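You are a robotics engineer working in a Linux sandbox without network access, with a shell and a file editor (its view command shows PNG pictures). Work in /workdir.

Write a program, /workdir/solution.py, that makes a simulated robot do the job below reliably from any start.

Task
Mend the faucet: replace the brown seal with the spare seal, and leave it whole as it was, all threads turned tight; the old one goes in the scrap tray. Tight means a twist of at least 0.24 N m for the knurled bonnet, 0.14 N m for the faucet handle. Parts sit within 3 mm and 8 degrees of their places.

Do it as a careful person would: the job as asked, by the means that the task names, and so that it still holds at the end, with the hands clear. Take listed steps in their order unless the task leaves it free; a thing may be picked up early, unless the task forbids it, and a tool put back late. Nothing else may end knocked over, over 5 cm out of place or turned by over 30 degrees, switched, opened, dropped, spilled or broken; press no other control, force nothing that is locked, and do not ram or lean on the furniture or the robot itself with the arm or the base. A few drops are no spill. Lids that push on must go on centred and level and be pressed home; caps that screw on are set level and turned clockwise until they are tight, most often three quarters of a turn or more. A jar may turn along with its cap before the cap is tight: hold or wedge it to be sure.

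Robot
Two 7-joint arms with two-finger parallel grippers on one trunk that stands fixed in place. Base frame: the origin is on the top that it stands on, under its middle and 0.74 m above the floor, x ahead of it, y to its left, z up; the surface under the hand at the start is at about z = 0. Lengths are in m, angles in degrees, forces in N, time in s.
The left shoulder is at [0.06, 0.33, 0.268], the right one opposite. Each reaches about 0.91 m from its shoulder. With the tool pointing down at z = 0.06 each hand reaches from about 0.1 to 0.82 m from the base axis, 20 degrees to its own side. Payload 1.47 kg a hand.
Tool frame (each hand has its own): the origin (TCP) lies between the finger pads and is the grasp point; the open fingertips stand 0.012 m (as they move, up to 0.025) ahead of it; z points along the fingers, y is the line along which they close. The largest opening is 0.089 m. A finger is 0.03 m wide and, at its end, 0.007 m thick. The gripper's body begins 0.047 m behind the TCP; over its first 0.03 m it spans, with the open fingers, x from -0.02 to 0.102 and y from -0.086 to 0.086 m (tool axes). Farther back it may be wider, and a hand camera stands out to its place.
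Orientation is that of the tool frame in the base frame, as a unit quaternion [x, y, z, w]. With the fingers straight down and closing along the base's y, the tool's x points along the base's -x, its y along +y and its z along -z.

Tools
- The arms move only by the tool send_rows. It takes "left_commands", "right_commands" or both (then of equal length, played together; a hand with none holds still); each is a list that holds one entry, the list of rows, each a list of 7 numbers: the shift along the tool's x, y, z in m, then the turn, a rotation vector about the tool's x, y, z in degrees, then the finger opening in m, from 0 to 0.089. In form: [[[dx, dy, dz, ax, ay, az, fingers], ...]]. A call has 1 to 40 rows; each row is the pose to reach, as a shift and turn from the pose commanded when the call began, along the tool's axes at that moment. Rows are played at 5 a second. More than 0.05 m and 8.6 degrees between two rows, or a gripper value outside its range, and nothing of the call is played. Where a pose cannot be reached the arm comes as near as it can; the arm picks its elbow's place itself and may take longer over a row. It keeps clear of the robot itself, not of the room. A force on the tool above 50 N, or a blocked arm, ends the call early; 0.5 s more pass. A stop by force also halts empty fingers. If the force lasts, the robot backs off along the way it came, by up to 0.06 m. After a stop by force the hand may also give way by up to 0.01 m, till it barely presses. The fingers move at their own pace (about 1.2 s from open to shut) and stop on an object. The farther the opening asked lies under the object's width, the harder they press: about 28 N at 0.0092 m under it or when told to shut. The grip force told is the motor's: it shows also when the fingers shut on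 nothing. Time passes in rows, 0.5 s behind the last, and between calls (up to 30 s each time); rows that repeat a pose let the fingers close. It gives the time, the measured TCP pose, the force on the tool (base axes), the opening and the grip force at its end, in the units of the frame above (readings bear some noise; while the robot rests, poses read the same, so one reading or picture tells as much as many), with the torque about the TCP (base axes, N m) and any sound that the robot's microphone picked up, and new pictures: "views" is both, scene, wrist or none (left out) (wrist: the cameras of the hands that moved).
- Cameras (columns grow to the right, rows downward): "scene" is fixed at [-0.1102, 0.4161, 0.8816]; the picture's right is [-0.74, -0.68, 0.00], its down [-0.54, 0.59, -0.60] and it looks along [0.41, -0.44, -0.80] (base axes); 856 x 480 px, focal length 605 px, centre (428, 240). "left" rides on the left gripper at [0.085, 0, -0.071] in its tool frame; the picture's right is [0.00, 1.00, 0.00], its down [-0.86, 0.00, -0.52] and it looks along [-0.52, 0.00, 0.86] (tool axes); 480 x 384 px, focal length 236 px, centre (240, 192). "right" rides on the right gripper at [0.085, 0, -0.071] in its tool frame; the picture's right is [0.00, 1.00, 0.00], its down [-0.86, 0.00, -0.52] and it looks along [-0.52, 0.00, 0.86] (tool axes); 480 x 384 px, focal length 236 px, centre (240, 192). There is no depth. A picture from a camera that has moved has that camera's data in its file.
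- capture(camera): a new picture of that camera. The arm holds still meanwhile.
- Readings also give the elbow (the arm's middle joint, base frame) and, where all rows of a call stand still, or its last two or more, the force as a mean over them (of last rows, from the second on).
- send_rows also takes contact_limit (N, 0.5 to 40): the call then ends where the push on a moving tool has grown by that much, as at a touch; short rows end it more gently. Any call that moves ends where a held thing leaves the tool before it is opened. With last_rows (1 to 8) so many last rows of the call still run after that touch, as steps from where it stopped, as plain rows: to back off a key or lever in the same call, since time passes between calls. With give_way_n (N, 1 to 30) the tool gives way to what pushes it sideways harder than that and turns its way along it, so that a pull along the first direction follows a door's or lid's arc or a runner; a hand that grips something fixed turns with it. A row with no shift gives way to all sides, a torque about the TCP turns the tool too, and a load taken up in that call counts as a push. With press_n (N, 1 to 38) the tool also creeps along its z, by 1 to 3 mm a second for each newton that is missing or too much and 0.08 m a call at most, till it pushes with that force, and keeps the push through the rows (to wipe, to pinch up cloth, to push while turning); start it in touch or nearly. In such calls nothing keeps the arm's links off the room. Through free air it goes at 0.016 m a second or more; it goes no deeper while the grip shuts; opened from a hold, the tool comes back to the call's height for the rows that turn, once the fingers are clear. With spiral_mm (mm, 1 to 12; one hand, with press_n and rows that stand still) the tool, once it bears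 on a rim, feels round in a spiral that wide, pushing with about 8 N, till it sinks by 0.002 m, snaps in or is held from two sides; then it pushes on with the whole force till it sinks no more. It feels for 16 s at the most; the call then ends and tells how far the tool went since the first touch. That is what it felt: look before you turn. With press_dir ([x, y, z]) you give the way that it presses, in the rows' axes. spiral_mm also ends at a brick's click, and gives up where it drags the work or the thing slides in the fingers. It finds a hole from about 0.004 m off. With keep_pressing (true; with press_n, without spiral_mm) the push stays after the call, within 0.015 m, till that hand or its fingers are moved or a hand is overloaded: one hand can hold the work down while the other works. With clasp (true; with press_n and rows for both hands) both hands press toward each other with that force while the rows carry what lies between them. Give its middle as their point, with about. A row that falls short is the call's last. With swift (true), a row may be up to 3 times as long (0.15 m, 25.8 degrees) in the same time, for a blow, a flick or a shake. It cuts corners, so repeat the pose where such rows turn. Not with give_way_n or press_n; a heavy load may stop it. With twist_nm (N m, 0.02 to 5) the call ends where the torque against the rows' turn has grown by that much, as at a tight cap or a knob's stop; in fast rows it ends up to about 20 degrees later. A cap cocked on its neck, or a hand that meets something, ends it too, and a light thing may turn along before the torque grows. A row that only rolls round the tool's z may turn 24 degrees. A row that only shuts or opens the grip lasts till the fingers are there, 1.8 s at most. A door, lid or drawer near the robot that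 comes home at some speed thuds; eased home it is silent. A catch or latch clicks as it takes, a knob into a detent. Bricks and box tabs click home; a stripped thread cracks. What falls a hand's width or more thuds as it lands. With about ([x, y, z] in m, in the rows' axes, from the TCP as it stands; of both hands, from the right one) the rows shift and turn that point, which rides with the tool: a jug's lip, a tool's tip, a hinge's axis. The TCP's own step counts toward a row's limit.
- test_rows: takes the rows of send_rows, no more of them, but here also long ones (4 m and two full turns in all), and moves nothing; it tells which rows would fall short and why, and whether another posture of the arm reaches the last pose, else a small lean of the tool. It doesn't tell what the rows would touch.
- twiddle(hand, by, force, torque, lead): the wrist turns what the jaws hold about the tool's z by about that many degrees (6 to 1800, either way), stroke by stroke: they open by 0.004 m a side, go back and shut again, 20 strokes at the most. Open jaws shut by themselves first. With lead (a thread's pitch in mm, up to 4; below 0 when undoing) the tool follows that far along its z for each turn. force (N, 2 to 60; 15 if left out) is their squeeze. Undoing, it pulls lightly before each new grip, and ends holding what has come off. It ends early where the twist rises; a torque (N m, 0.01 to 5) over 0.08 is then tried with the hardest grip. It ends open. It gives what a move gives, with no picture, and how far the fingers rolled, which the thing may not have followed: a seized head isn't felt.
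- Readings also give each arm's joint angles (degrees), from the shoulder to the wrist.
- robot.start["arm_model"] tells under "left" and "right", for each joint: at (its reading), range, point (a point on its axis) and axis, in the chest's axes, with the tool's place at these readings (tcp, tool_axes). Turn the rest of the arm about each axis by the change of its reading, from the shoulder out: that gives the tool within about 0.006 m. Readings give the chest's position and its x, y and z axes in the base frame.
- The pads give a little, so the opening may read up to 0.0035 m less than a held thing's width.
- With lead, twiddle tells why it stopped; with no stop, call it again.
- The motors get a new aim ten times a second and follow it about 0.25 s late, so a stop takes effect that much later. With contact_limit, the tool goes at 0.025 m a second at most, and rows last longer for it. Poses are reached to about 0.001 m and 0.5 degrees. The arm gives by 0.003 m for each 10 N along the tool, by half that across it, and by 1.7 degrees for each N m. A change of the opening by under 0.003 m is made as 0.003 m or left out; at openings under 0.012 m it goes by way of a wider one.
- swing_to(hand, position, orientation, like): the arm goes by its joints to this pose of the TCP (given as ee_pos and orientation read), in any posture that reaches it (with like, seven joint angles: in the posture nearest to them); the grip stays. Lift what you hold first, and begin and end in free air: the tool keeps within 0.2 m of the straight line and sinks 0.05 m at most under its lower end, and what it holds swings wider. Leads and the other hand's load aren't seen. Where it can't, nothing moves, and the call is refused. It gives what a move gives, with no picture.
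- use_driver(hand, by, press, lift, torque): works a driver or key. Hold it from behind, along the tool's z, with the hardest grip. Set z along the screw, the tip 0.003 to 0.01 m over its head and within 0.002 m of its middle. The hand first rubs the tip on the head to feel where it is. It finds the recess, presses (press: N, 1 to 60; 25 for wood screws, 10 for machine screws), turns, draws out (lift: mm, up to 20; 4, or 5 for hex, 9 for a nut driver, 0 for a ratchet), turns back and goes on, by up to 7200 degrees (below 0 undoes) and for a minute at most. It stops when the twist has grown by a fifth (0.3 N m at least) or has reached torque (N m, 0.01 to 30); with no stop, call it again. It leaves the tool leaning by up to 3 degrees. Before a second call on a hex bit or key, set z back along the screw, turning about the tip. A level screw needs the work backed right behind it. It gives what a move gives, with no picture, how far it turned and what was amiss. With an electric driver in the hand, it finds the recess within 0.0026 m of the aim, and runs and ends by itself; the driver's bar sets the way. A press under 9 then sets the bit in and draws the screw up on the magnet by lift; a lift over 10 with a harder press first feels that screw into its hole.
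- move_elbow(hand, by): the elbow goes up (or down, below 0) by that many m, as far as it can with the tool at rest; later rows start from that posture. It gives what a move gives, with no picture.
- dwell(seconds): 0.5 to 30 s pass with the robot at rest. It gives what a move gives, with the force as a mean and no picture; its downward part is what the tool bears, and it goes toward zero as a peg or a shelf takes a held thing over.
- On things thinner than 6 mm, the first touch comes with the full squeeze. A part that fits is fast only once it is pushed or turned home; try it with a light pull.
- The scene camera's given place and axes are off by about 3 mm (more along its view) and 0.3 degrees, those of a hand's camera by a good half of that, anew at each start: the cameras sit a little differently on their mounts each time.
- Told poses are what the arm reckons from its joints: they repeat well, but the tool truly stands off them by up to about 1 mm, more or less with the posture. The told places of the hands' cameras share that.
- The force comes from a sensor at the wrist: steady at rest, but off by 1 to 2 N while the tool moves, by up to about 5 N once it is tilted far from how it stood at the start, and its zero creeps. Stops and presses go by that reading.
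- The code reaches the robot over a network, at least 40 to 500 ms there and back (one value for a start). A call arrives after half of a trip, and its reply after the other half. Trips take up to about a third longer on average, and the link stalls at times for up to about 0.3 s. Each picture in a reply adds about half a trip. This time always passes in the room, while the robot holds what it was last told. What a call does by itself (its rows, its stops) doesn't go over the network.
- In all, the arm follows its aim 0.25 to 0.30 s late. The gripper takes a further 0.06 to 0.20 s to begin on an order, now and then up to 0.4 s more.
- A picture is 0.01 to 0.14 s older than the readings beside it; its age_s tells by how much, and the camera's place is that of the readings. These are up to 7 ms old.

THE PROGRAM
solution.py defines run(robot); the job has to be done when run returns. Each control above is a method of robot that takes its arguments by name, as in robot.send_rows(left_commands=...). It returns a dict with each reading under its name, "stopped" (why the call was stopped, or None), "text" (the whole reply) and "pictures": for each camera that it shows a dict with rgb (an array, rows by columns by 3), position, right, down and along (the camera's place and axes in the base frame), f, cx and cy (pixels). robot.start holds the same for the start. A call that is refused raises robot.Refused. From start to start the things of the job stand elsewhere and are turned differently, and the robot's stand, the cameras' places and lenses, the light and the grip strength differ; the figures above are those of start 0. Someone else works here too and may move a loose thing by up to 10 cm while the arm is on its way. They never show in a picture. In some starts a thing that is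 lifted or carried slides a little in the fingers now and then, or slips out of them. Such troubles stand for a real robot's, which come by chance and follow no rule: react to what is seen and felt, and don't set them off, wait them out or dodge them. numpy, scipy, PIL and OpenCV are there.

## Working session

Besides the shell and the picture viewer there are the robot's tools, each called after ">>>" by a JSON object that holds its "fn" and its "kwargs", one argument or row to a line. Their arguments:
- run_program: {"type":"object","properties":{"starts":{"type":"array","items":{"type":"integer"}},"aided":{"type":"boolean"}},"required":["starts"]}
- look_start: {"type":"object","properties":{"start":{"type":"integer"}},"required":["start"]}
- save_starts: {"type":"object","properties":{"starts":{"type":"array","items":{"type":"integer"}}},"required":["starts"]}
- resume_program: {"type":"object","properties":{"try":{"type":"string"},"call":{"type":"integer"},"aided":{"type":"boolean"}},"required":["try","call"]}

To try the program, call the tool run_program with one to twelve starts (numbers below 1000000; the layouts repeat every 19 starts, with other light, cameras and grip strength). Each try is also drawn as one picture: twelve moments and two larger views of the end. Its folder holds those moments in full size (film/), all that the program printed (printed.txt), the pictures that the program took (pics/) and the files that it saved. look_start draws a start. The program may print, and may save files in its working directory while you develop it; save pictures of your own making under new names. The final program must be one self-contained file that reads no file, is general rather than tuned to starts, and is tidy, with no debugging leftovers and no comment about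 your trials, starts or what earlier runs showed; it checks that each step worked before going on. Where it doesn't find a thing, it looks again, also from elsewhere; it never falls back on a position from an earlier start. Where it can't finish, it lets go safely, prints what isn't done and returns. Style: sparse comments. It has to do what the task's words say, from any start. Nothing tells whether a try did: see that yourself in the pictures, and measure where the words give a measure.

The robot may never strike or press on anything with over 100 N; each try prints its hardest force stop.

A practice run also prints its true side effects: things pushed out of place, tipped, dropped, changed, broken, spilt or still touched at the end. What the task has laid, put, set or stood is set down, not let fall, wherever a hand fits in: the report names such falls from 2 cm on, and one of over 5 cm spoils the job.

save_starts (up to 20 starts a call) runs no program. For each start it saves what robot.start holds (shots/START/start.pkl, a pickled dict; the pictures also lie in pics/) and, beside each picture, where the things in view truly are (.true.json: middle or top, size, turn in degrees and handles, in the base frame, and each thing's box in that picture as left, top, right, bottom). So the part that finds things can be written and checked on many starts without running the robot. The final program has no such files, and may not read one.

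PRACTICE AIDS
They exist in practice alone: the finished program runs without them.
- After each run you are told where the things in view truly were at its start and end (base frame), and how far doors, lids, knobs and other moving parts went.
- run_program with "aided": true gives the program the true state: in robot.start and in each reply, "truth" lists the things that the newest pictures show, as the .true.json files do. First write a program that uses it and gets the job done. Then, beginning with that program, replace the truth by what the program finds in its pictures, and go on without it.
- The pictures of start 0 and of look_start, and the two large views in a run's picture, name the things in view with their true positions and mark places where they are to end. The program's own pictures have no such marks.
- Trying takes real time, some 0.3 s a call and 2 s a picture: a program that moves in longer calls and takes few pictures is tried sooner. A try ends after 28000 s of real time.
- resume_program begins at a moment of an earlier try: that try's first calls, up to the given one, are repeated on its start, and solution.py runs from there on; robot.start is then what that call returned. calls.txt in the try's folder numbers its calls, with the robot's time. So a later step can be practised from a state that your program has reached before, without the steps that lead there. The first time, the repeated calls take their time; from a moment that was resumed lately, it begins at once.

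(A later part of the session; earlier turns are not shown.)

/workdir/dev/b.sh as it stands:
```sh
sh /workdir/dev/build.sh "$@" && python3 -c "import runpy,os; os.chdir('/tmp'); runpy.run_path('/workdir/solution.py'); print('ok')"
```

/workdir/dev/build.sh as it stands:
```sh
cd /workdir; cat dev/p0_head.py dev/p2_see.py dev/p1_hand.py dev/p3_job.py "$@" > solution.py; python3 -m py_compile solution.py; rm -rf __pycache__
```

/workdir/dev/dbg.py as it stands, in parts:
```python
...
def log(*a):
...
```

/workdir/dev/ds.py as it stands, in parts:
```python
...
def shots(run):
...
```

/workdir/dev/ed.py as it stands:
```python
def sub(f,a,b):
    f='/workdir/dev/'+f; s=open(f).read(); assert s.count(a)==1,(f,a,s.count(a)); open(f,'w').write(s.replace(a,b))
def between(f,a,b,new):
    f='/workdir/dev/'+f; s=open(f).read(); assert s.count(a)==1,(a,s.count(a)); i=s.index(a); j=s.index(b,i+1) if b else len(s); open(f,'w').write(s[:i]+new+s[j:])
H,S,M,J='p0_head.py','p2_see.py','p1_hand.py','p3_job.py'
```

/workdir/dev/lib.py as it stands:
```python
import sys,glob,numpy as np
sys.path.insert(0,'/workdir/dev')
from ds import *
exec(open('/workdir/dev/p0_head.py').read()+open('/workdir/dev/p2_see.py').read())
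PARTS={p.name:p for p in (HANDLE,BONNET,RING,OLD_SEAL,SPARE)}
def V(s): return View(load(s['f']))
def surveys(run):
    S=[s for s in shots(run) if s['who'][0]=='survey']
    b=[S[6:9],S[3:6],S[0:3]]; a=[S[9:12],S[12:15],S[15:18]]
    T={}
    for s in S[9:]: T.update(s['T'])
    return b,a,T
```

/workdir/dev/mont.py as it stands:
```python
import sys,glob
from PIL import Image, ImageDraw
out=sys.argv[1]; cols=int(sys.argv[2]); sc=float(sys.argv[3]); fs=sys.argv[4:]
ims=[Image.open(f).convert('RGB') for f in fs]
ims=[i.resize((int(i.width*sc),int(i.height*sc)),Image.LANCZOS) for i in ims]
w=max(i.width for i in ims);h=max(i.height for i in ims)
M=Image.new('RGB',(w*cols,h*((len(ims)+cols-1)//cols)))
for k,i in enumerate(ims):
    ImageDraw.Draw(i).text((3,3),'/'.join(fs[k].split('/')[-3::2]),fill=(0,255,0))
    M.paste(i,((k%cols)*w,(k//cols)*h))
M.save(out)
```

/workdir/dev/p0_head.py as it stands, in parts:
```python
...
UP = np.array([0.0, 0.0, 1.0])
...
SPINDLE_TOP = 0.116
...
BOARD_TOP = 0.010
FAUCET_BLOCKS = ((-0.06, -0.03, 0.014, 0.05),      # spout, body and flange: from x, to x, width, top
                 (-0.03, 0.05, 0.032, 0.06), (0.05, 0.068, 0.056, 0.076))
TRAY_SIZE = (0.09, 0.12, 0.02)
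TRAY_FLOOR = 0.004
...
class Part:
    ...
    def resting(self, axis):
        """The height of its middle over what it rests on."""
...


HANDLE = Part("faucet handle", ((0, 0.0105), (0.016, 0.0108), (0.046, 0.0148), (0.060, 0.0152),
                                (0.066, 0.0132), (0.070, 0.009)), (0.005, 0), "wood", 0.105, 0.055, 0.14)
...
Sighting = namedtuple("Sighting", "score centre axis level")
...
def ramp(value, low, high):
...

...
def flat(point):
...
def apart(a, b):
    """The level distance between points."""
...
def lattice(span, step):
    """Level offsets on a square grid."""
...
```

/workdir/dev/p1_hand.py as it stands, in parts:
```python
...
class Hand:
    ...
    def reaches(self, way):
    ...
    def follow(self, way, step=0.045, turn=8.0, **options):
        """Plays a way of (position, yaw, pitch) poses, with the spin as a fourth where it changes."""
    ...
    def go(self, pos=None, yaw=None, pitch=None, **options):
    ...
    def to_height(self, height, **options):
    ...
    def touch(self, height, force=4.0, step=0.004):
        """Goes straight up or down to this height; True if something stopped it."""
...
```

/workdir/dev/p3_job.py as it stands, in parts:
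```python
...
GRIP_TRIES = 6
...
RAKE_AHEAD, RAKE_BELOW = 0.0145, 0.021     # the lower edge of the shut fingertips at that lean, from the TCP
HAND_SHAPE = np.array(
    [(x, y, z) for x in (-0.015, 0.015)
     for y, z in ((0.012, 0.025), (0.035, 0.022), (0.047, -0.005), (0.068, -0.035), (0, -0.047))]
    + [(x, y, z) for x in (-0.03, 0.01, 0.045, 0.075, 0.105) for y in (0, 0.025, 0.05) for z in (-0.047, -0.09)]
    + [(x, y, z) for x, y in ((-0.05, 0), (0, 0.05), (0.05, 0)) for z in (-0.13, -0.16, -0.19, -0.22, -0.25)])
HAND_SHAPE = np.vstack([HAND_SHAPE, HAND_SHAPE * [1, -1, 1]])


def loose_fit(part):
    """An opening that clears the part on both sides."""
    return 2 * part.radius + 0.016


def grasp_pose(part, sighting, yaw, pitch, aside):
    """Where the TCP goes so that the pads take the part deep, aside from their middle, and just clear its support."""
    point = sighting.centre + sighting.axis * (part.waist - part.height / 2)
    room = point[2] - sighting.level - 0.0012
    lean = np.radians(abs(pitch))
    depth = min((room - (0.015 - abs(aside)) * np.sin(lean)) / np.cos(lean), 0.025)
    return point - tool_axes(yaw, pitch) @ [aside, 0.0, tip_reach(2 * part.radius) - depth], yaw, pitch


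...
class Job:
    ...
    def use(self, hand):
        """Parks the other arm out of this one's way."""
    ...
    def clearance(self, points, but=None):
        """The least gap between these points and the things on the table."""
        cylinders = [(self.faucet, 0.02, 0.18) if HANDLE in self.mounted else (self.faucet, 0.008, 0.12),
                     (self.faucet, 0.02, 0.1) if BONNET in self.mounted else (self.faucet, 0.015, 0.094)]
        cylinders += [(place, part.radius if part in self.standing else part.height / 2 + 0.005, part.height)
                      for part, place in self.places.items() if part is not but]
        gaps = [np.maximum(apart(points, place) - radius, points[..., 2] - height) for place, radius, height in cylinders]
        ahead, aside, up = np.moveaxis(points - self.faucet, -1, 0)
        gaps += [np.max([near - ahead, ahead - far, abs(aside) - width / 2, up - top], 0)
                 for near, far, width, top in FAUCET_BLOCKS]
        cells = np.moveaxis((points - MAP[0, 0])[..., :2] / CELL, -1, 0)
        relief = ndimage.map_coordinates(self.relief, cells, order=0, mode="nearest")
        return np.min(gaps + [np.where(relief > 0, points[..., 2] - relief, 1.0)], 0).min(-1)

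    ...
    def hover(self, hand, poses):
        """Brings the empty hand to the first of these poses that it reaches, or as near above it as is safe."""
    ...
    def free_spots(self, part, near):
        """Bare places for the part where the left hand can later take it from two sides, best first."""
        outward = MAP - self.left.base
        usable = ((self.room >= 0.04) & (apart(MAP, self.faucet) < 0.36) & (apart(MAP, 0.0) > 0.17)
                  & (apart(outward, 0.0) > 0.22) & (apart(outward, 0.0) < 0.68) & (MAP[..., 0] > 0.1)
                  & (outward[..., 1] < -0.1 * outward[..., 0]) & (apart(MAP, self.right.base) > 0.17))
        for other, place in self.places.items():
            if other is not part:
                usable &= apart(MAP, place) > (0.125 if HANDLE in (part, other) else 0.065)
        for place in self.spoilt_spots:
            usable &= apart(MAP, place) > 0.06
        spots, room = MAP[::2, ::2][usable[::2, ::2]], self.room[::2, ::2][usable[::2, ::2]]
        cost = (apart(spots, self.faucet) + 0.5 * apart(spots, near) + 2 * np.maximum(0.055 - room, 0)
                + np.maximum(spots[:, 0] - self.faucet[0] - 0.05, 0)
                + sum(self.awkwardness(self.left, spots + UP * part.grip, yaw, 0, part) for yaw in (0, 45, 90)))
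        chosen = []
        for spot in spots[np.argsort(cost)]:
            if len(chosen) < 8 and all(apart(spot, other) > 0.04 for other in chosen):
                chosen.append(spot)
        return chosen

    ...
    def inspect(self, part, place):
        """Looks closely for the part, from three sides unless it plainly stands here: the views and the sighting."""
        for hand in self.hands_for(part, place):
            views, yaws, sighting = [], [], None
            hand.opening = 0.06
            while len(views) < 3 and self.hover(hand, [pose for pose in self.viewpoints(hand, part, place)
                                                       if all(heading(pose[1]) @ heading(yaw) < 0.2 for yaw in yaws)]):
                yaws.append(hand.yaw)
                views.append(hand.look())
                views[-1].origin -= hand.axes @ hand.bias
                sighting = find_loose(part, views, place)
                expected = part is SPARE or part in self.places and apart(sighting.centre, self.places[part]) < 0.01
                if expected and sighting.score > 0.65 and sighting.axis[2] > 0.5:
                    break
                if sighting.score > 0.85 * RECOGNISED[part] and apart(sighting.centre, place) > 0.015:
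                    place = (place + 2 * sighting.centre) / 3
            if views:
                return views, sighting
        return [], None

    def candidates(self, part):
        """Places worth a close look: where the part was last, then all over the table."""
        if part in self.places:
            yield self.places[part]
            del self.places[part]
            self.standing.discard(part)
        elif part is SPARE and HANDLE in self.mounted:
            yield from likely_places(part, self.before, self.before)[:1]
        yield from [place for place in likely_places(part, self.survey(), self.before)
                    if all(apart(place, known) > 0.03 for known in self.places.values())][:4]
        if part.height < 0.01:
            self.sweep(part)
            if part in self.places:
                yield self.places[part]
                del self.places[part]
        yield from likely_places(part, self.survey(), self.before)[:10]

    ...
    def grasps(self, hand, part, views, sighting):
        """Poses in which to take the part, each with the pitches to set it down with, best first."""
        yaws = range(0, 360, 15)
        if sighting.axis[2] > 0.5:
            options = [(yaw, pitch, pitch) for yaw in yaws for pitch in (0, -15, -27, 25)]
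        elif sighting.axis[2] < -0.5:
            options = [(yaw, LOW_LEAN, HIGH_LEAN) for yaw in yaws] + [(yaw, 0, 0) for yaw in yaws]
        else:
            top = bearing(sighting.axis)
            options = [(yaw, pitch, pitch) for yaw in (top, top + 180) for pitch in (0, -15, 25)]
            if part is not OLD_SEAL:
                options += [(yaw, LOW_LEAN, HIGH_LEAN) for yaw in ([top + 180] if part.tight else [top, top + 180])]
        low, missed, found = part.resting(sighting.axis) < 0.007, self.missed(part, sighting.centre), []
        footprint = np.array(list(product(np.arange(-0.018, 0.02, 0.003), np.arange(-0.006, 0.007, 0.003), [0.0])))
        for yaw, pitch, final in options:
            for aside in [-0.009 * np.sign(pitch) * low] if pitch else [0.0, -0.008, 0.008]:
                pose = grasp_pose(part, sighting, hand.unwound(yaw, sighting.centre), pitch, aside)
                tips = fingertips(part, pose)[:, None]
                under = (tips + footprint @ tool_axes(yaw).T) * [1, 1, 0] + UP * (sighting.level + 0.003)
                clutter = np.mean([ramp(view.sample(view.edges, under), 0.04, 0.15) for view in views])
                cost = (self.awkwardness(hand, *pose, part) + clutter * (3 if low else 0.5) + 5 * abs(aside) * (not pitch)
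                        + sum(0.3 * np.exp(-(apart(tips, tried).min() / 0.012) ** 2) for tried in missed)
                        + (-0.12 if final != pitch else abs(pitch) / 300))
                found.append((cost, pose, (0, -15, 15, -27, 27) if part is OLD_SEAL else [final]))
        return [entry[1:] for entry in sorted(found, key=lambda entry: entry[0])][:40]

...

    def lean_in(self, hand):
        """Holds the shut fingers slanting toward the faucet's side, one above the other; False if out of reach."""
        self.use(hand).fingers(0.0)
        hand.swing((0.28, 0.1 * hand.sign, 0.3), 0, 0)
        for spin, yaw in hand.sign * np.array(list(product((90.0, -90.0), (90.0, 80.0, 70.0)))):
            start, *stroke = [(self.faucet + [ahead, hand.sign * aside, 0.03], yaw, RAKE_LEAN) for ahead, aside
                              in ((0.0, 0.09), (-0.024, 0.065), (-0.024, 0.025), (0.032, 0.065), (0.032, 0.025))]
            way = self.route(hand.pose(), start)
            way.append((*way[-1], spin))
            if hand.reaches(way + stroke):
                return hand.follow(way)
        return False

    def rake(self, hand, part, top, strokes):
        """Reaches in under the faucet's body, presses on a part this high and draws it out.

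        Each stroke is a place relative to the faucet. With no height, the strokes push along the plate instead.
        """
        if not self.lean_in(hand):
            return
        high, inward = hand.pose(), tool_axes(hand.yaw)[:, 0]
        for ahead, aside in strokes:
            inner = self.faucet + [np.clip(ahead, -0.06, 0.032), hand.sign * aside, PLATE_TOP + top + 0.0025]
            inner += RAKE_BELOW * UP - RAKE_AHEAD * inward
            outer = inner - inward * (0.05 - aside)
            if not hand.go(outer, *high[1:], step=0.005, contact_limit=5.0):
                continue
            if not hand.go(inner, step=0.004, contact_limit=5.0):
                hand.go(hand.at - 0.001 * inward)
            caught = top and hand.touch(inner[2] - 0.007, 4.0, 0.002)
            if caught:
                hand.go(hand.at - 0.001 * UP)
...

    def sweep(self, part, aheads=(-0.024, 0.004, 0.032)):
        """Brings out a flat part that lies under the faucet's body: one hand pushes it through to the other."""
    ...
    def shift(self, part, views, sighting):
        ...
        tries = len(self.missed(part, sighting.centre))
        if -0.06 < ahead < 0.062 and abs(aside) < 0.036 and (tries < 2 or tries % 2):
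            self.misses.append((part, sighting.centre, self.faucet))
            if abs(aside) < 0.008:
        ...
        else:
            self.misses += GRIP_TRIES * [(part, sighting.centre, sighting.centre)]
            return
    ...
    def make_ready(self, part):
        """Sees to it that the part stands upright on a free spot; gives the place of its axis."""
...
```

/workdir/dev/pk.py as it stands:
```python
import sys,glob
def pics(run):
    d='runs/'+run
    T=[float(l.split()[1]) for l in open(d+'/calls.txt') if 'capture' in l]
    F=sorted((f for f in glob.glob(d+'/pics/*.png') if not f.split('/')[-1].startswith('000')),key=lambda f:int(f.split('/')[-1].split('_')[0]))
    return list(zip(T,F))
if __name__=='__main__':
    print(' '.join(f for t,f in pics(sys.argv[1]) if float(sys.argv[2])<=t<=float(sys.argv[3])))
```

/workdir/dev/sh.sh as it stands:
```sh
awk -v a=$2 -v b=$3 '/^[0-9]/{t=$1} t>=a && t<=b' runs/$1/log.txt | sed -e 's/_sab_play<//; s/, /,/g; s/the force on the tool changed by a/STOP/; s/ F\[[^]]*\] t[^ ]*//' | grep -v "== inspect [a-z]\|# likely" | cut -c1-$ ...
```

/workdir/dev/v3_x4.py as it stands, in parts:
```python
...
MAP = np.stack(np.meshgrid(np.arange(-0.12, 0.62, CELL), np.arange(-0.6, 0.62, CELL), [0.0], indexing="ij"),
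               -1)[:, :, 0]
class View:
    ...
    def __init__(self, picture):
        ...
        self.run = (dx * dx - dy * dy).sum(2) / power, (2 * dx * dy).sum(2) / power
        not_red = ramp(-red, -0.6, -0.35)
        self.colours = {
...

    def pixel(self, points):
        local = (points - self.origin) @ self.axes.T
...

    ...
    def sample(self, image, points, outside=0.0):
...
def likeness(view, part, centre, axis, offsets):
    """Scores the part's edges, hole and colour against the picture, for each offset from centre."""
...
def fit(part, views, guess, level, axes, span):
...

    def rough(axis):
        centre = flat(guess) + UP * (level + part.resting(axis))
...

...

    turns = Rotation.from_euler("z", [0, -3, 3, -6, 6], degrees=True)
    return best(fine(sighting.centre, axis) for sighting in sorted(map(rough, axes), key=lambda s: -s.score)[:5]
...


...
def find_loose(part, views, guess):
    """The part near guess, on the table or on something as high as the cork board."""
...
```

```bash
cd /workdir && python3 - <<'EOF'
import sys; sys.path.insert(0,'/workdir/dev')
from ed import *
sub(J,'''            way.append((*way[-1], spin))
            if hand.reaches(way + stroke):
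                return hand.follow(way)''','''            spun = [(*way[-1], spin)]
            if hand.reaches(way + spun + stroke):
                return hand.follow(way) and hand.follow(spun)''')
EOF
cat > dev/ovt.sh <<'EOF'
# overview of a time slice
awk -v a=$2 -v b=$3 '/^[0-9]/{t=$1} t>=a && t<=b' runs/$1/log.txt > /tmp/slice_log.txt; mkdir -p /tmp/ov/000_slice; cp /tmp/slice_log.txt /tmp/ov/000_slice/log.txt; python3 dev/ov.py /tmp/ov/000_slice
EOF
sh dev/ovt.sh 044_start328 1500 2900; sh dev/ovt.sh 044_start328 2900 4400; grep "likely_places knurl" runs/044_start328/log.txt | tail -4 | cut -c1-160; sh dev/sh.sh 044_start328 1508 1516
```

```text
slice 2899 1505:bro0.45@166,-57,12/lie shift 1513:FORCESTOP@to_height<touch<seize 1537:bro0.47@169,-57,12/lie shift 1560:SHORT@rake<sweep<shift 1566:pushR 1601:rakeL 1631:no-bro0.27 survey 1684:no-bro0.14 1699:no-bro0.14 1719:bro0.47@173,-56,12/lie 1740:no-bro0.25 1770:pushR 1823:rakeL survey 1870:no-bro0.39 1892:no-bro0.14 1916:no-bro0.37 1944:no-bro0.37 1965:no-bro0.35 1979:no-bro0.35 1999:bro0.47@191,-61,22/lie shift 2028:pushR 2063:rakeL 2099:bro0.50@172,-52,22/lie survey 2155:no-bro0.14 2172:no-bro0.14 2192:bro0.49@169,-54,22/lie 2213:no-bro0.25 2244:pushR 2296:rakeL survey 2347:no-bro0.39 2375:no-bro0.14 2400:no-bro0.37 2427:no-bro0.35 2448:no-bro0.35 2463:no-bro0.35 2484:bro0.46@170,-57,12/lie 2506:no-bro0.25 2526:no-bro0.15 2560:no-bro0.43 survey 2612:no-bro0.13 2628:no-bro0.13 2649:bro0.45@170,-57,12/lie 2670:no-bro0.26 2701:pushR 2752:rakeL survey 2802:bro0.39@150,107,4/up shift 2857:bro0.36@242,-361,4/up 2857:SABok 2890:SABdropwhite[0,17] 
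slice 4399 fNone survey 2956:no-whi0.10 2978:whi0.75@227,56,22/lie shift 3026:whi0.78@239,57,22/lie shift 3069:SABok 3091:SABdropknurl[24,1] fNone survey 3158:no-knu0.18 3182:knu0.54@442,15,17/lie shift 3230:SABok 3248:no-spa0.04 survey 3308:pushR 3352:rakeL survey shift 3446:SABdropspare[8,-3] fNone survey shift 3527:SABok 3550:SABdropwhite[1,-19] fNone survey 3614:no-whi0.10 3636:whi0.78@251,-109,14/up shift 3660:whi0.71@253,-107,4/up shift 3698:SABok 3712:SABdropfauce[7,3] fNone survey 3773:no-fau0.17 3794:fau0.64@412,-30,15/lie shift 3825:fau0.64@413,-30,15/lie shift 3884:fau0.84@324,215,15/lie shift 3917:SABok 3940:SABdropknurl[4,9] fNone survey 4007:knu0.57@304,195,17/lie shift 4038:knu0.61@304,194,17/lie shift 4070:knu0.60@304,195,17/lie shift 4102:knu0.60@304,195,17/lie shift 4134:knu0.61@304,194,17/lie shift 4166:knu0.59@304,194,17/lie ...
  # likely_places knurled bonnet[[0.354, -0.15], [0.327, 0.231], [0.153, 0.102], [0.306, 0.159], [0.129, -0.291], [0.132, -0.057]] 0.2s
  # likely_places knurled bonnet[[0.354, -0.15], [0.327, 0.231], [0.153, 0.102], [0.306, 0.159], [0.129, -0.291], [0.135, -0.057]] 0.2s
  # likely_places knurled bonnet[[0.354, -0.15], [0.327, 0.231], [0.153, 0.102], [0.306, 0.159], [0.129, -0.291], [0.135, -0.057]] 0.2s
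  # likely_places knurled bonnet[[0.354, -0.15], [0.327, 0.231], [0.153, 0.102], [0.303, 0.159], [0.129, -0.291], [0.135, -0.057]] 0.2s
1511.1 r shift [166.4,-56.5,109.5] y90 w42.9 
1513.1 r to_height<touch<seize [166.7,-56.6,84.2] y90 w42.9 the force on the tool passed its l
1513.9 r to_height<seize<shift [166.6,-56.4,86.5] y90 w42.9 
1515.1 r fingers<seize<shift [166.7,-56.4,86.4] y90 w42.9 
```

```bash
cd /workdir && sh dev/sh.sh 044_start328 4007 4075 170 | grep -v "hover<\|# find\|swing" | head -24; echo; sh dev/sh.sh 044_start320 1069 1135 170 | grep -v "hover<\|swing"| head -24;  echo; sh dev/sh.sh 044_start322 1528 1640 170 | grep -v "hover<\|swing"| head; python3 dev/mont.py pics/a.png 3 0.9 $(python3 dev/pk.py 044_start328 3990 4008) $(python3 dev/pk.py 044_start320 1050 1071)
```

```text
== inspect -> 0.57 [303.9,195.3,17.3] ax[-0.97,0.26,0.0] lv0.0
== shift knurled bonnet
4019.0 l shift<make_ready [305.3,194.6,109.4] y-15 w54.8 
4020.7 l to_height<touch<seize [305.1,194.7,91.8] y-15 w55.1 STOP
4021.6 l to_height<seize<shift [304.8,194.9,93.9] y-15 w54.8 
4022.8 l fingers<seize<shift [304.9,194.9,93.9] y-15 w54.8 
4025.1 l to_height<seize<shift [305.2,194.7,135.9] y-15 w54.8 
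== shift -> None
== inspect -> 0.61 [304.2,194.4,17.3] ax[-0.95,0.31,0.0] lv0.0
== shift knurled bonnet
4050.7 l shift<make_ready [297.3,196.3,109.9] y-18 w54.8 
4052.4 l to_height<touch<seize [297.9,196.3,92.2] y-18 w54.8 STOP | fauce [330,223,35] y136 t2
4053.2 l to_height<seize<shift [297.4,196.7,94.4] y-18 w54.8  | fauce [329,223,35] y136 t0
4054.4 l fingers<seize<shift [297.5,196.6,94.4] y-18 w54.8 
4056.7 l to_height<seize<shift [297.3,196.0,135.9] y-18 w54.8 
== shift -> None
== inspect -> 0.60 [304.3,194.9,17.3] ax[-0.95,0.31,0.0] lv0.0
== shift knurled bonnet

  # find_loose white pressure ring 0.62 [275.7,5.8,11.5] ax[-0.67,0.74,0.0] lv0.0 n3 1.8s
== inspect -> 0.62 [275.7,5.8,11.5] ax[-0.67,0.74,0.0] lv0.0
== shift white pressure ring
1079.6 l shift<make_ready [268.7,14.1,135.5] y-48 w42.4 
1081.6 l to_height<touch<seize [269.1,13.8,113.9] y-48 w42.4 STOP
1082.5 l to_height<seize<shift [268.6,14.4,115.5] y-48 w42.4 
1083.9 l fingers<seize<shift [268.6,14.3,115.8] y-48 w42.4 
1085.6 l to_height<seize<shift [268.6,14.6,140.3] y-48 w42.4 
== shift -> None
  # find_loose white pressure ring 0.74 [277.6,5.4,11.5] ax[-0.67,0.74,0.0] lv0.0 n1 0.5s
  # find_loose white pressure ring 0.64 [276.3,6.4,11.5] ax[-0.67,0.74,0.0] lv0.0 n2 1.0s
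  # find_loose white pressure ring 0.64 [275.5,5.7,11.5] ax[-0.67,0.74,0.0] lv0.0 n3 1.7s
== inspect -> 0.64 [275.5,5.7,11.5] ax[-0.67,0.74,0.0] lv0.0
== shift white pressure ring
1108.3 l shift<make_ready [268.2,14.2,134.6] y-48 w42.4 
1110.3 l to_height<touch<seize [269.1,13.3,113.5] y-48 w42.4 STOP
1111.2 l to_height<seize<shift [268.0,14.1,115.9] y-48 w42.4 
1112.6 l fingers<seize<shift [268.0,14.1,115.9] y-48 w42.4 
1114.3 l to_height<seize<shift [268.1,14.3,141.0] y-48 w42.4 
== shift -> None
  # find_loose white pressure ring 0.65 [277.6,5.7,11.5] ax[-0.67,0.74,0.0] lv0.0 n1 0.5s
  # find_loose white pressure ring 0.61 [276.2,6.6,11.5] ax[-0.71,0.71,0.0] lv0.0 n2 1.0s
  # find_loose white pressure ring 0.62 [275.5,6.2,11.5] ax[-0.67,0.74,0.0] lv0.0 n3 1.7s
== inspect -> None

== inspect -> None
  # find_loose faucet handle 0.51 [116.4,-255.9,15.2] ax[-0.98,0.21,0.0] lv0.0 n1 0.3s
== inspect -> 0.51 [116.4,-255.9,15.2] ax[-0.98,0.21,0.0] lv0.0
== shift faucet handle
== shift -> None
  # find_loose faucet handle 0.63 [115.0,-258.6,15.2] ax[-0.99,0.1,0.0] lv0.0 n1 0.4s
== inspect -> 0.63 [115.0,-258.6,15.2] ax[-0.99,0.1,0.0] lv0.0
1615.4 l fingers<survey<candidates [269.8,560.2,329.6] y90 w88.8 
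1634.7 r fingers<survey<candidates [270.1,-560.1,329.9] y-90 w88.8 
```

View /workdir/pics/a.png

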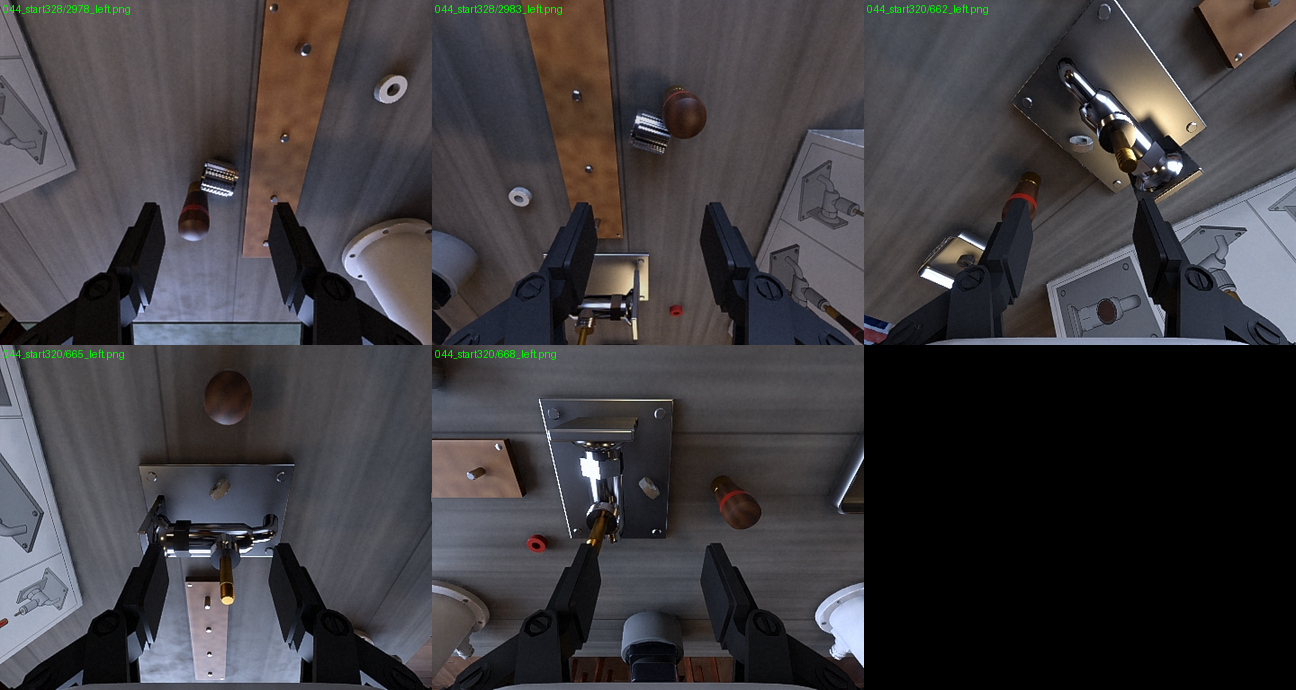

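```bash
cd /workdir && cat > /tmp/e6.py <<'EOF'
import sys; sys.path.insert(0,'/workdir/dev')
from ed import *
between(H,"FAUCET_BLOCKS =","TRAY_SIZE =",'''FAUCET_BLOCKS = np.array([      # opposite corners, from the foot of the spindle's axis
    [(-0.060, -0.007, 0.008), (-0.030, 0.007, 0.050)],      # spout
    [(-0.030, -0.014, 0.031), (0.050, 0.014, 0.058)],       # body
    [(0.050, -0.028, 0.006), (0.068, 0.028, 0.076)],        # flange
    [(-0.014, -0.014, 0.058), (0.014, 0.014, 0.094)],       # neck
    [(-0.007, -0.007, 0.094), (0.007, 0.007, SPINDLE_TOP)]])
''')
# seeing
sub(S,'''    def pixel(self, points):''','''    def hide(self, boxes):
        """Blanks what these boxes cover."""
        covered = np.zeros(self.edges.shape, np.uint8)
        for box in boxes:
            corners = np.array(list(product(*box.T)))
            if ((corners - self.origin) @ self.axes[2]).min() > 0.02:
                cv2.fillConvexPoly(covered, cv2.convexHull(self.pixel(corners).round().astype(np.int32)), 1)
        covered = cv2.dilate(covered, None, iterations=2) > 0
        for image in (self.open, self.slope, *self.run, *self.colours.values()):
            image[covered] = 0

    def pixel(self, points):''')
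sub(S,"        not_red = ramp(","        self.open = np.ones_like(light)\n        not_red = ramp(")
between(S,"    def rough(axis):","    turns = Rotation",'''    def shown(centre):
        return np.array([view.sample(view.open, centre + lattice(0.01, 0.005), 1.0).mean() + 0.01 for view in views])

    def rough(axis):
        centre = flat(guess) + UP * (level + part.resting(axis))
        scores = np.mean([ndimage.maximum_filter(likeness(view, part, centre, axis, wide).reshape(side, side),
                                                 min(len(views), 3)) for view in views], 0)
        return Sighting(scores.max(), centre + wide[scores.argmax()], axis, level)

    def fine(centre, axis):
        scores, weights = np.array([likeness(view, part, centre, axis, near) for view in views]), shown(centre)
        score = scores.max(1) @ (weights > 0.3) / max(weights[weights > 0.3].sum(), 0.3 + 0.55 * len(views), 1.0)
        return Sighting(score, centre + np.average(near[scores.argmax(1)], 0, weights), axis, level)

''')
# job
between(J,"HAND_SHAPE = np.array(","def loose_fit(",'''HAND_SHAPE = np.array(
    [(x, y, z) for x in (-0.015, 0.0, 0.015)
     for y, z in ((0.02, 0.025), (0.033, 0.023), (0.04, 0.003), (0.048, -0.017), (0.058, -0.028), (0.068, -0.038))]
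    + [(x, y, -0.047) for x in np.arange(-0.02, 0.11, 0.015) for y in (0.007, 0.021, 0.035, 0.049)]
    + [(x, y, -0.09) for x in (-0.032, 0.105) for y in (0.007, 0.021, 0.035, 0.049)]
    + [(x, y, z) for x, y in ((-0.05, 0.008), (-0.035, 0.035), (0.0, 0.05), (0.035, 0.035), (0.05, 0.008))
       for z in (-0.12, -0.16, -0.2, -0.25)])
HAND_SHAPE = np.vstack([HAND_SHAPE, HAND_SHAPE * [1, -1, 1]])


''')
between(J,"        cylinders = [(self.faucet, 0.02, 0.18)","        cells = np",'''        cylinders = [(self.faucet, part.radius + 0.003, part.seat + part.height + 0.004) for part in self.mounted]
        cylinders += [(place, part.radius if part in self.standing else part.height / 2 + 0.005, part.height)
                      for part, place in self.places.items() if part is not but]
        gaps = [np.maximum(apart(points, place) - radius, points[..., 2] - height) for place, radius, height in cylinders]
        gaps += [np.maximum((low - points)[..., :2].max(-1), (points - high).max(-1)) - 0.003
                 for low, high in self.faucet + FAUCET_BLOCKS]
''')
sub(J,'''        for place in self.spoilt_spots:
            usable &= apart(MAP, place) > 0.06
''','')
sub(J,'''                + np.maximum(spots[:, 0] - self.faucet[0] - 0.05, 0)
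''','''                + np.maximum(spots[:, 0] - self.faucet[0] - 0.05, 0)
                + sum(apart(spots, place) < elbow_room(part) + 0.01 for place in self.spoilt_spots)
''')
sub(J,"def grasp_pose(",'''def elbow_room(part):
    """How far the part has to stand from where a hand works."""
    return part.height + 0.045


def grasp_pose(''')
sub(J,"                views[-1].origin -= hand.axes @ hand.bias\n","                views[-1].origin -= hand.axes @ hand.bias\n                views[-1].hide(self.faucet + FAUCET_BLOCKS)\n")
sub(J,'''        if part.height < 0.01:
            self.sweep(part)
            if part in self.places:
                yield self.places[part]
                del self.places[part]
''','''        self.brush_off()
        if part.height < 0.01:
            self.sweep(part)
            if part in self.places:
                yield self.places[part]
                del self.places[part]
''')
sub(J,'''        if not self.lean_in(hand):
            return
''','''        self.make_room(self.faucet + [-0.02, 0.1 * hand.sign, 0.0])
        if not self.lean_in(hand):
            return
''')
sub(J,"outer = inner - inward * (0.05 - aside)","outer = inner - inward * max(0.05 - aside, 0.02)")
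sub(J,"    def lean_in(",'''    def make_room(self, place):
        """Moves the parts that stand near this place elsewhere."""
        for part in [part for part in self.standing if apart(self.places[part], place) < elbow_room(part)]:
            self.spoilt_spots.append(place)
            self.standing.discard(part)
            self.make_ready(part)

    def brush_off(self):
        """Passes the shut fingers across the top of the faucet's body, where a part can come to rest."""
        hand = self.use(self.left)
        hand.opening = 0.0
        start = self.faucet + [0.034, 0.04, 0.091]
        if HANDLE not in self.mounted and self.hover(hand, [(start, 0, 0)]):
            if not hand.touch(start[2], 3.0):
                hand.go(start - [0.0, 0.06, 0.0], step=0.004, contact_limit=5.0)
            hand.to_height(0.16)

    def lean_in(''')
between(J,"        if -0.06 < ahead < 0.062","            self.misses.append((part, sighting.centre, self.faucet))",'''        if tries == 1:
            self.make_room(sighting.centre)
        # On the faucet's plate, rakes and grips take turns; near the body the rake comes first.
        if -0.06 < ahead < 0.062 and abs(aside) < 0.056 and (tries + (abs(aside) < 0.036)) % 2:
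''')
sub(J,"self.misses += GRIP_TRIES * [(part, sighting.centre, sighting.centre)]","self.misses.append((part, sighting.centre, self.faucet))")
sub(J,"options = [(yaw, pitch, pitch) for yaw in (top, top + 180) for pitch in (0, -15, 25)]","options = [(yaw, pitch, pitch) for yaw in (top, top + 180) for pitch in (0, -15, -27, 25, 45)]")
EOF
python3 /tmp/e6.py && sh dev/b.sh dev/dbg.py dev/x8.py && cat dev/t5.py && cat > /tmp/t3.py <<'EOF'
import sys; sys.path.insert(0,'/workdir/dev')
from lib import *
import re
# all three-view inspections of the drop runs, with and without the mask
def sets(run):
    S=shots(run); cur=[]; T={}
    for s in S:
        T={**T,**s['T']}; s['TT']=T
        if s['who'][0]!='inspect': 
            if cur: yield cur
            cur=[]; continue
        if cur and (len(cur)==3 or cur[0]['who'][1]!=s['who'][1] or apart(cur[0]['who'][2],np.array(s['who'][2]))>.035): yield cur; cur=[]
        cur.append(s)
def job(a):
    run,c=a; part=PARTS[c[0]['who'][1]]; F=FA[run]; g=np.array(c[-1]['who'][2])
    o=[]
    for m in (0,1):
        vs=[V(s) for s in c]
        if m: [v.hide(F+FAUCET_BLOCKS) for v in vs]
        o.append(find_loose(part,vs,g))
    t=c[-1]['TT'].get(part.name)
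    return run[-3:],round(c[0]['t']),part.name[:3],[(round(q.score,2),round(apart(q.centre,np.array(t['centre']))*1e3) if t else None) for q in o],np.round((np.array(t['centre'])-F)*1e3).astype(int).tolist() if t else None
FA={}; J=[]
for run in sorted(glob.glob('runs/044*')):
    S=shots(run); FA[run]=flat([s for s in S if 'faucet handle' in s['T']][0]['T']['faucet handle']['centre']); seen=set()
    for c in sets(run):
        k=(c[0]['who'][1],tuple(np.round(np.array(c[0]['who'][2][:2])/.02)))
        if len(c)==3 and apart(c[0]['who'][2],FA[run])<.1 and k not in seen: seen.add(k); J.append((run,c))
from multiprocessing import Pool
for r in Pool(8).map(job,J): print(*r)
EOF
python3 /tmp/t3.py
```

```text
ok
import lib,time,json
from t4 import *
def tool(v): return np.array([[-.86,0,-.52],[0,1,0],[-.52,0,.86]]).T@v.axes[[1,0,2]]   # rows = tool axes in base
G=groups(sys.argv[2:] or ['runs/036*']); B={}
def level(part,t):
    lv=t['centre'][2]-part.resting(UP if state(t)!='lie' else heading(0.)); return round(lv,3) if lv>.002 else 0
for run,part,t,ss in G:
    for s in ss:
        v=V(s); ax=attitudes(part) if state(t)=='lie' else [UP if state(t)=='up' or part is not BONNET else -UP]
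        o=fit(part,[v],np.array(t['centre']),level(part,t),ax,.0045)
        B.setdefault((run,s['side']),[]).append(tool(v)@flat(o.centre-t['centre']))
B={k:np.median(v,0) for k,v in B.items()}
for run,part,t,ss in sorted(G,key=lambda g:g[1].name):
    if not any(k in part.name for k in sys.argv[1].split(',')): continue
    views=[V(s) for s in ss]; c=np.array(t['centre']); lv=level(part,t); g=np.array(ss[0]['who'][2])
    for v,s in zip(views,ss): v.origin=v.origin-tool(v).T@B[run,s['side']]
    t0=time.time(); o=find_loose(part,views,g); dt=time.time()-t0
    q=find_loose(part,views[:1],g)
    others=[find_loose(p,views,g).score for p in PARTS.values() if p is not part]
    print(run[-3:],part.name[:6],state(t),lv,'|',said(part,o),o.level,f'{bearing(o.axis):.0f} {o.score:.2f} e{apart(o.centre,c)*1e3:.1f} {dt:.0f}s | {said(part,q)} {q.score:.2f} e{apart(q.centre,c)*1e3:.0f}','| others',np.round(others,2))
320 478 bro [(np.float64(0.71), 3), (np.float64(0.72), 3)] [-32, 45, 11]
320 778 knu [(np.float64(0.75), 224), (np.float64(0.83), 222)] [108, 152, 17]
320 1060 whi [(np.float64(0.6), 187), (np.float64(0.56), 187)] [97, -203, 4]
320 1213 whi [(np.float64(0.31), 285), (np.float64(0.31), 293)] [97, -203, 4]
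322 710 whi [(np.float64(0.95), 129), (np.float64(0.95), 129)] [107, 154, 4]
322 1367 fau [(np.float64(0.18), 178), (np.float64(0.28), 184)] [-157, -156, 14]
322 1993 fau [(np.float64(0.23), 245), (np.float64(0.16), 218)] [-157, -156, 14]
322 2007 fau [(np.float64(0.26), 234), (np.float64(0.22), 190)] [-157, -156, 14]
322 2611 knu [(np.float64(0.27), 263), (np.float64(0.29), 264)] [-33, 296, 17]
325 456 bro [(np.float64(0.45), 0), (np.float64(0.45), 0)] [15, 66, 9]
325 490 bro [(np.float64(0.36), 83), (np.float64(0.36), 83)] [-48, 70, 11]
325 566 bro [(np.float64(0.54), 1), (np.float64(0.54), 1)] [-48, 70, 11]
325 1048 knu [(np.float64(0.35), 37), (np.float64(0.26), 38)] [44, -5, 84]
325 1063 knu [(np.float64(0.22), 102), (np.float64(0.15), 133)] [44, -5, 84]
325 1263 knu [(np.float64(0.29), 17), (np.float64(0.19), 63)] [44, -5, 84]
325 1350 knu [(np.float64(0.32), 85), (np.float64(0.22), 102)] [44, -5, 84]
325 5477 fau [(np.float64(0.84), 66), (np.float64(0.83), 66)] [27, -122, 35]
328 476 bro [(np.float64(0.46), 232), (np.float64(0.2), 216)] [-96, -231, 11]
328 521 bro [(np.float64(0.45), 236), (np.float64(0.14), 210)] [-96, -231, 11]
328 632 bro [(np.float64(0.46), 235), (np.float64(0.09), 231)] [-96, -231, 11]
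328 1612 bro [(np.float64(0.27), 285), (np.float64(0.27), 285)] [-96, -231, 11]
328 2544 bro [(np.float64(0.45), 249), (np.float64(0.16), 214)] [-96, -231, 11]
328 3625 whi [(np.float64(0.77), 1), (np.float64(0.77), 1)] [32, -53, 10]
328 4294 knu [(np.float64(0.21), 265), (np.float64(0.19), 315)] [85, 250, 17]
328 4326 knu [(np.float64(0.31), 280), (np.float64(0.17), 291)] [85, 250, 17]
328 4588 knu [(np.float64(0.21), 325), (np.float64(0.21), 325)] [85, 250, 17]
328 5026 knu [(np.float64(0.22), 325), (np.float64(0.22), 325)] [85, 250, 17]
```

```bash
cd /workdir && ls dev && wc -l dev/p*.py && cat dev/b.sh && cat dev/x8.py && cat dev/dbg.py
```

```text
b.sh
bak3
build.sh
crop.py
data.py
dbg.py
ds.py
e1.py
e2.py
e3.py
ed.py
exp.py
exp2.py
lib.py
mont.py
old_p3.txt
ov.py
ov.sh
ovt.sh
p0_head.py
p1_hand.py
p2_see.py
p2_see_v2.py
p3_job.py
pk.py
sh.sh
t1.py
t10.py
t2.py
t3.py
t4.py
t5.py
t6.py
t7.py
t8.py
t9.py
v1_dbg.py
v2_dbg.py
v3_x4.py
vis.py
x1.py
x2.py
x3.py
x4.py
x5.py
x6.py
x7.py
x8.py
  110 dev/p0_head.py
  179 dev/p1_hand.py
  249 dev/p2_see.py
  212 dev/p2_see_v2.py
  750 dev/p3_job.py
    8 dev/pk.py
 1508 total
sh /workdir/dev/build.sh "$@" && python3 -c "import runpy,os; os.chdir('/tmp'); runpy.run_path('/workdir/solution.py'); print('ok')"

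# drops parts over the faucet and has them fetched again
def run(robot):
    rng=np.random.default_rng(int(np.asarray(robot.start["pictures"]["left"]["rgb"]).sum()))
    job=Job(robot); job.locate_faucet(); job.make_ready(SPARE)
    for p in (HANDLE,BONNET,RING): job.set_aside(p)
    hand=job.left
    def drop(part):
        r=rng.uniform(.004,.045); at=job.faucet+r*heading(rng.uniform(0,360))+UP*(SPINDLE_TOP+part.hang+.008)
        hand.follow(job.route(hand.pose(),(at,0,0),part)); hand.fingers(.05)
        log("== SAB drop",part.name[:5],np.round((at-job.faucet)*1000).astype(int).tolist()[:2])
    order=[OLD_SEAL,RING,BONNET,SPARE,RING,HANDLE,BONNET]
    gone=set()
    for part in order:
        if part in gone: continue
        try:
            if part is OLD_SEAL:
                job.locate_tray(); job.lift_off(job.use(hand),part,job.faucet,part.seat); job.mounted.remove(part)
            else: job.take(part)
            drop(part); b=job.lost(hand,part,job.faucet)
            if b is not None:
                job.mounted.append(part); job.take_off(hand,part,job.faucet,b)
            if part is OLD_SEAL:
                for _ in range(12):
                    v,s=job.find(part); job.places[part]=flat(s.centre)
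                    if job.in_tray(s.centre): break
                    job.shift(part,v,s)
                else: raise Unfinished("not scrapped")
            else: job.make_ready(part)
            log("== SAB ok")
        except Dropped: log("== SAB dropped"); job.back_off()
        except Unfinished as e: log("== SAB FAILED",e); gone.add(part); job.back_off()
    job.withdraw()


import sys as _sys, pickle as _pk, time as _time
LOG = open("log.txt", "w")
def log(*a):
    print(*a, file=LOG, flush=True)
def _who():
    f=_sys._getframe(2); n=[]
    while f:
        if f.f_code.co_name not in("play","follow","go","<genexpr>","<module>","mend","run","_run_code","_run_module_code","run_path","_run_module_as_main","_w","_sab_play","_sab_take"): n.append(f.f_code.co_name)
        f=f.f_back
    return "<".join(n[:3])
_read=Hand.read
_last={}
def _r(self,r):
    _read(self,r)
    _last["t"]=r["time_s"]
    s=""
    for t in r.get("truth") or []:
        if "scrap" in t["name"] or "leaf" in t["name"] or t["name"].split()[-1] not in("seal","ring","bonnet","handle"): continue
        k=(tuple(t["centre"]),t["tilt"],round(t["yaw"]))
        if _last.get(t["name"])!=k: s+=f" | {t['name'].split()[0][:5]} {[round(v*1000) for v in t['centre']]} y{t['yaw']:.0f} t{t['tilt']}"
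        _last[t["name"]]=k
    st=self.stopped.split(": ",1)[-1][:34] if self.stopped else ("SHORT "+r["text"].split("out of reach")[-1][:70].replace("\n"," ")+str(self.joints) if "out of reach" in r["text"] else "")
    snd=[l for l in r["text"].split("\n") if "sound" in l.lower() or "heard" in l.lower()]
    yaw=np.degrees(np.arctan2(-self.axes[0,1],self.axes[1,1]))
    log(f"{r['time_s']:.1f} {self.side[0]} {_who()} {np.round(self.at*1000,1).tolist()} y{yaw:.0f} w{self.width*1000:.1f} F{r[self.side+'_wrist_force']} t{self.twist} {st}{' '.join(snd)}{s}")
Hand.read=_r
def _wrap(name,show):
    fn=globals()[name]
    def _w(*a,**k):
        t=_time.process_time(); out=fn(*a,**k); log("  #",name,show(a,out),f"{_time.process_time()-t:.1f}s"); return out
    globals()[name]=_w
_s=lambda o:o and f"{o.score:.2f} {np.round(o.centre*1000,1).tolist()} ax{np.round(o.axis,2).tolist()} lv{o.level}"
_wrap("find_loose",lambda a,o:a[0].name+" "+_s(o)+f" n{len(a[1])}")
_wrap("find_faucet",lambda a,o:_s(o))
_wrap("find_tray",lambda a,o:_s(o))
_wrap("likely_places",lambda a,o:a[0].name+str(np.round(o[:6,:2],3).tolist()))
def _m(name,show):
    fn=getattr(Job,name)
    def _w(*a,**k):
        log("==",name,*[x.name for x in a if isinstance(x,Part)])
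        try: out=fn(*a,**k)
        except Dropped: log("== DROPPED in",name); raise
        log("==",name,"->",show(a,out)); return out
    setattr(Job,name,_w)
_m("feel_axis",lambda a,o:o if o is None else np.round(o*1000,2))
_m("feel_part",lambda a,o:o and round((o-a[2].seat)*1000,1))
_m("sight_handle",lambda a,o:_s(o))
_m("inspect",lambda a,o:(o[1] and (_s(o[1]) if o[1].score>a[0].doubts.get(a[1],1)*RECOGNISED[a[1]] else None)))
_m("rake",lambda a,o:(a[1].side,a[3],a[2] in a[0].places and np.round((a[0].places[a[2]]-a[0].faucet)*1000)))
_m("slip_on",lambda a,o:o)
_m("push_on",lambda a,o:o)
_m("screw_tight",lambda a,o:o)
_m("take",lambda a,o:np.round(a[0].left.hold*1000,2))
_m("shift",lambda a,o:o)
_m("take_off",lambda a,o:o)
_m("put_on",lambda a,o:o)
_m("scrap",lambda a,o:o)

import json as _json
_shots=[]
def _look(self):
    r=self.robot.capture(camera=self.side)
    _shots.append({"t":_last.get("t"),"side":self.side,"who":_who2(),"truth":r.get("truth")}); _json.dump(_shots,open("shots.json","w"))
    return View(r["pictures"][self.side])
def _who2():
    f=_sys._getframe(2); p=f.f_locals.get("part"); q=f.f_locals.get("place")
    return [f.f_code.co_name,p and p.name,None if q is None else [float(x) for x in q]]
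Hand.look=_look
```

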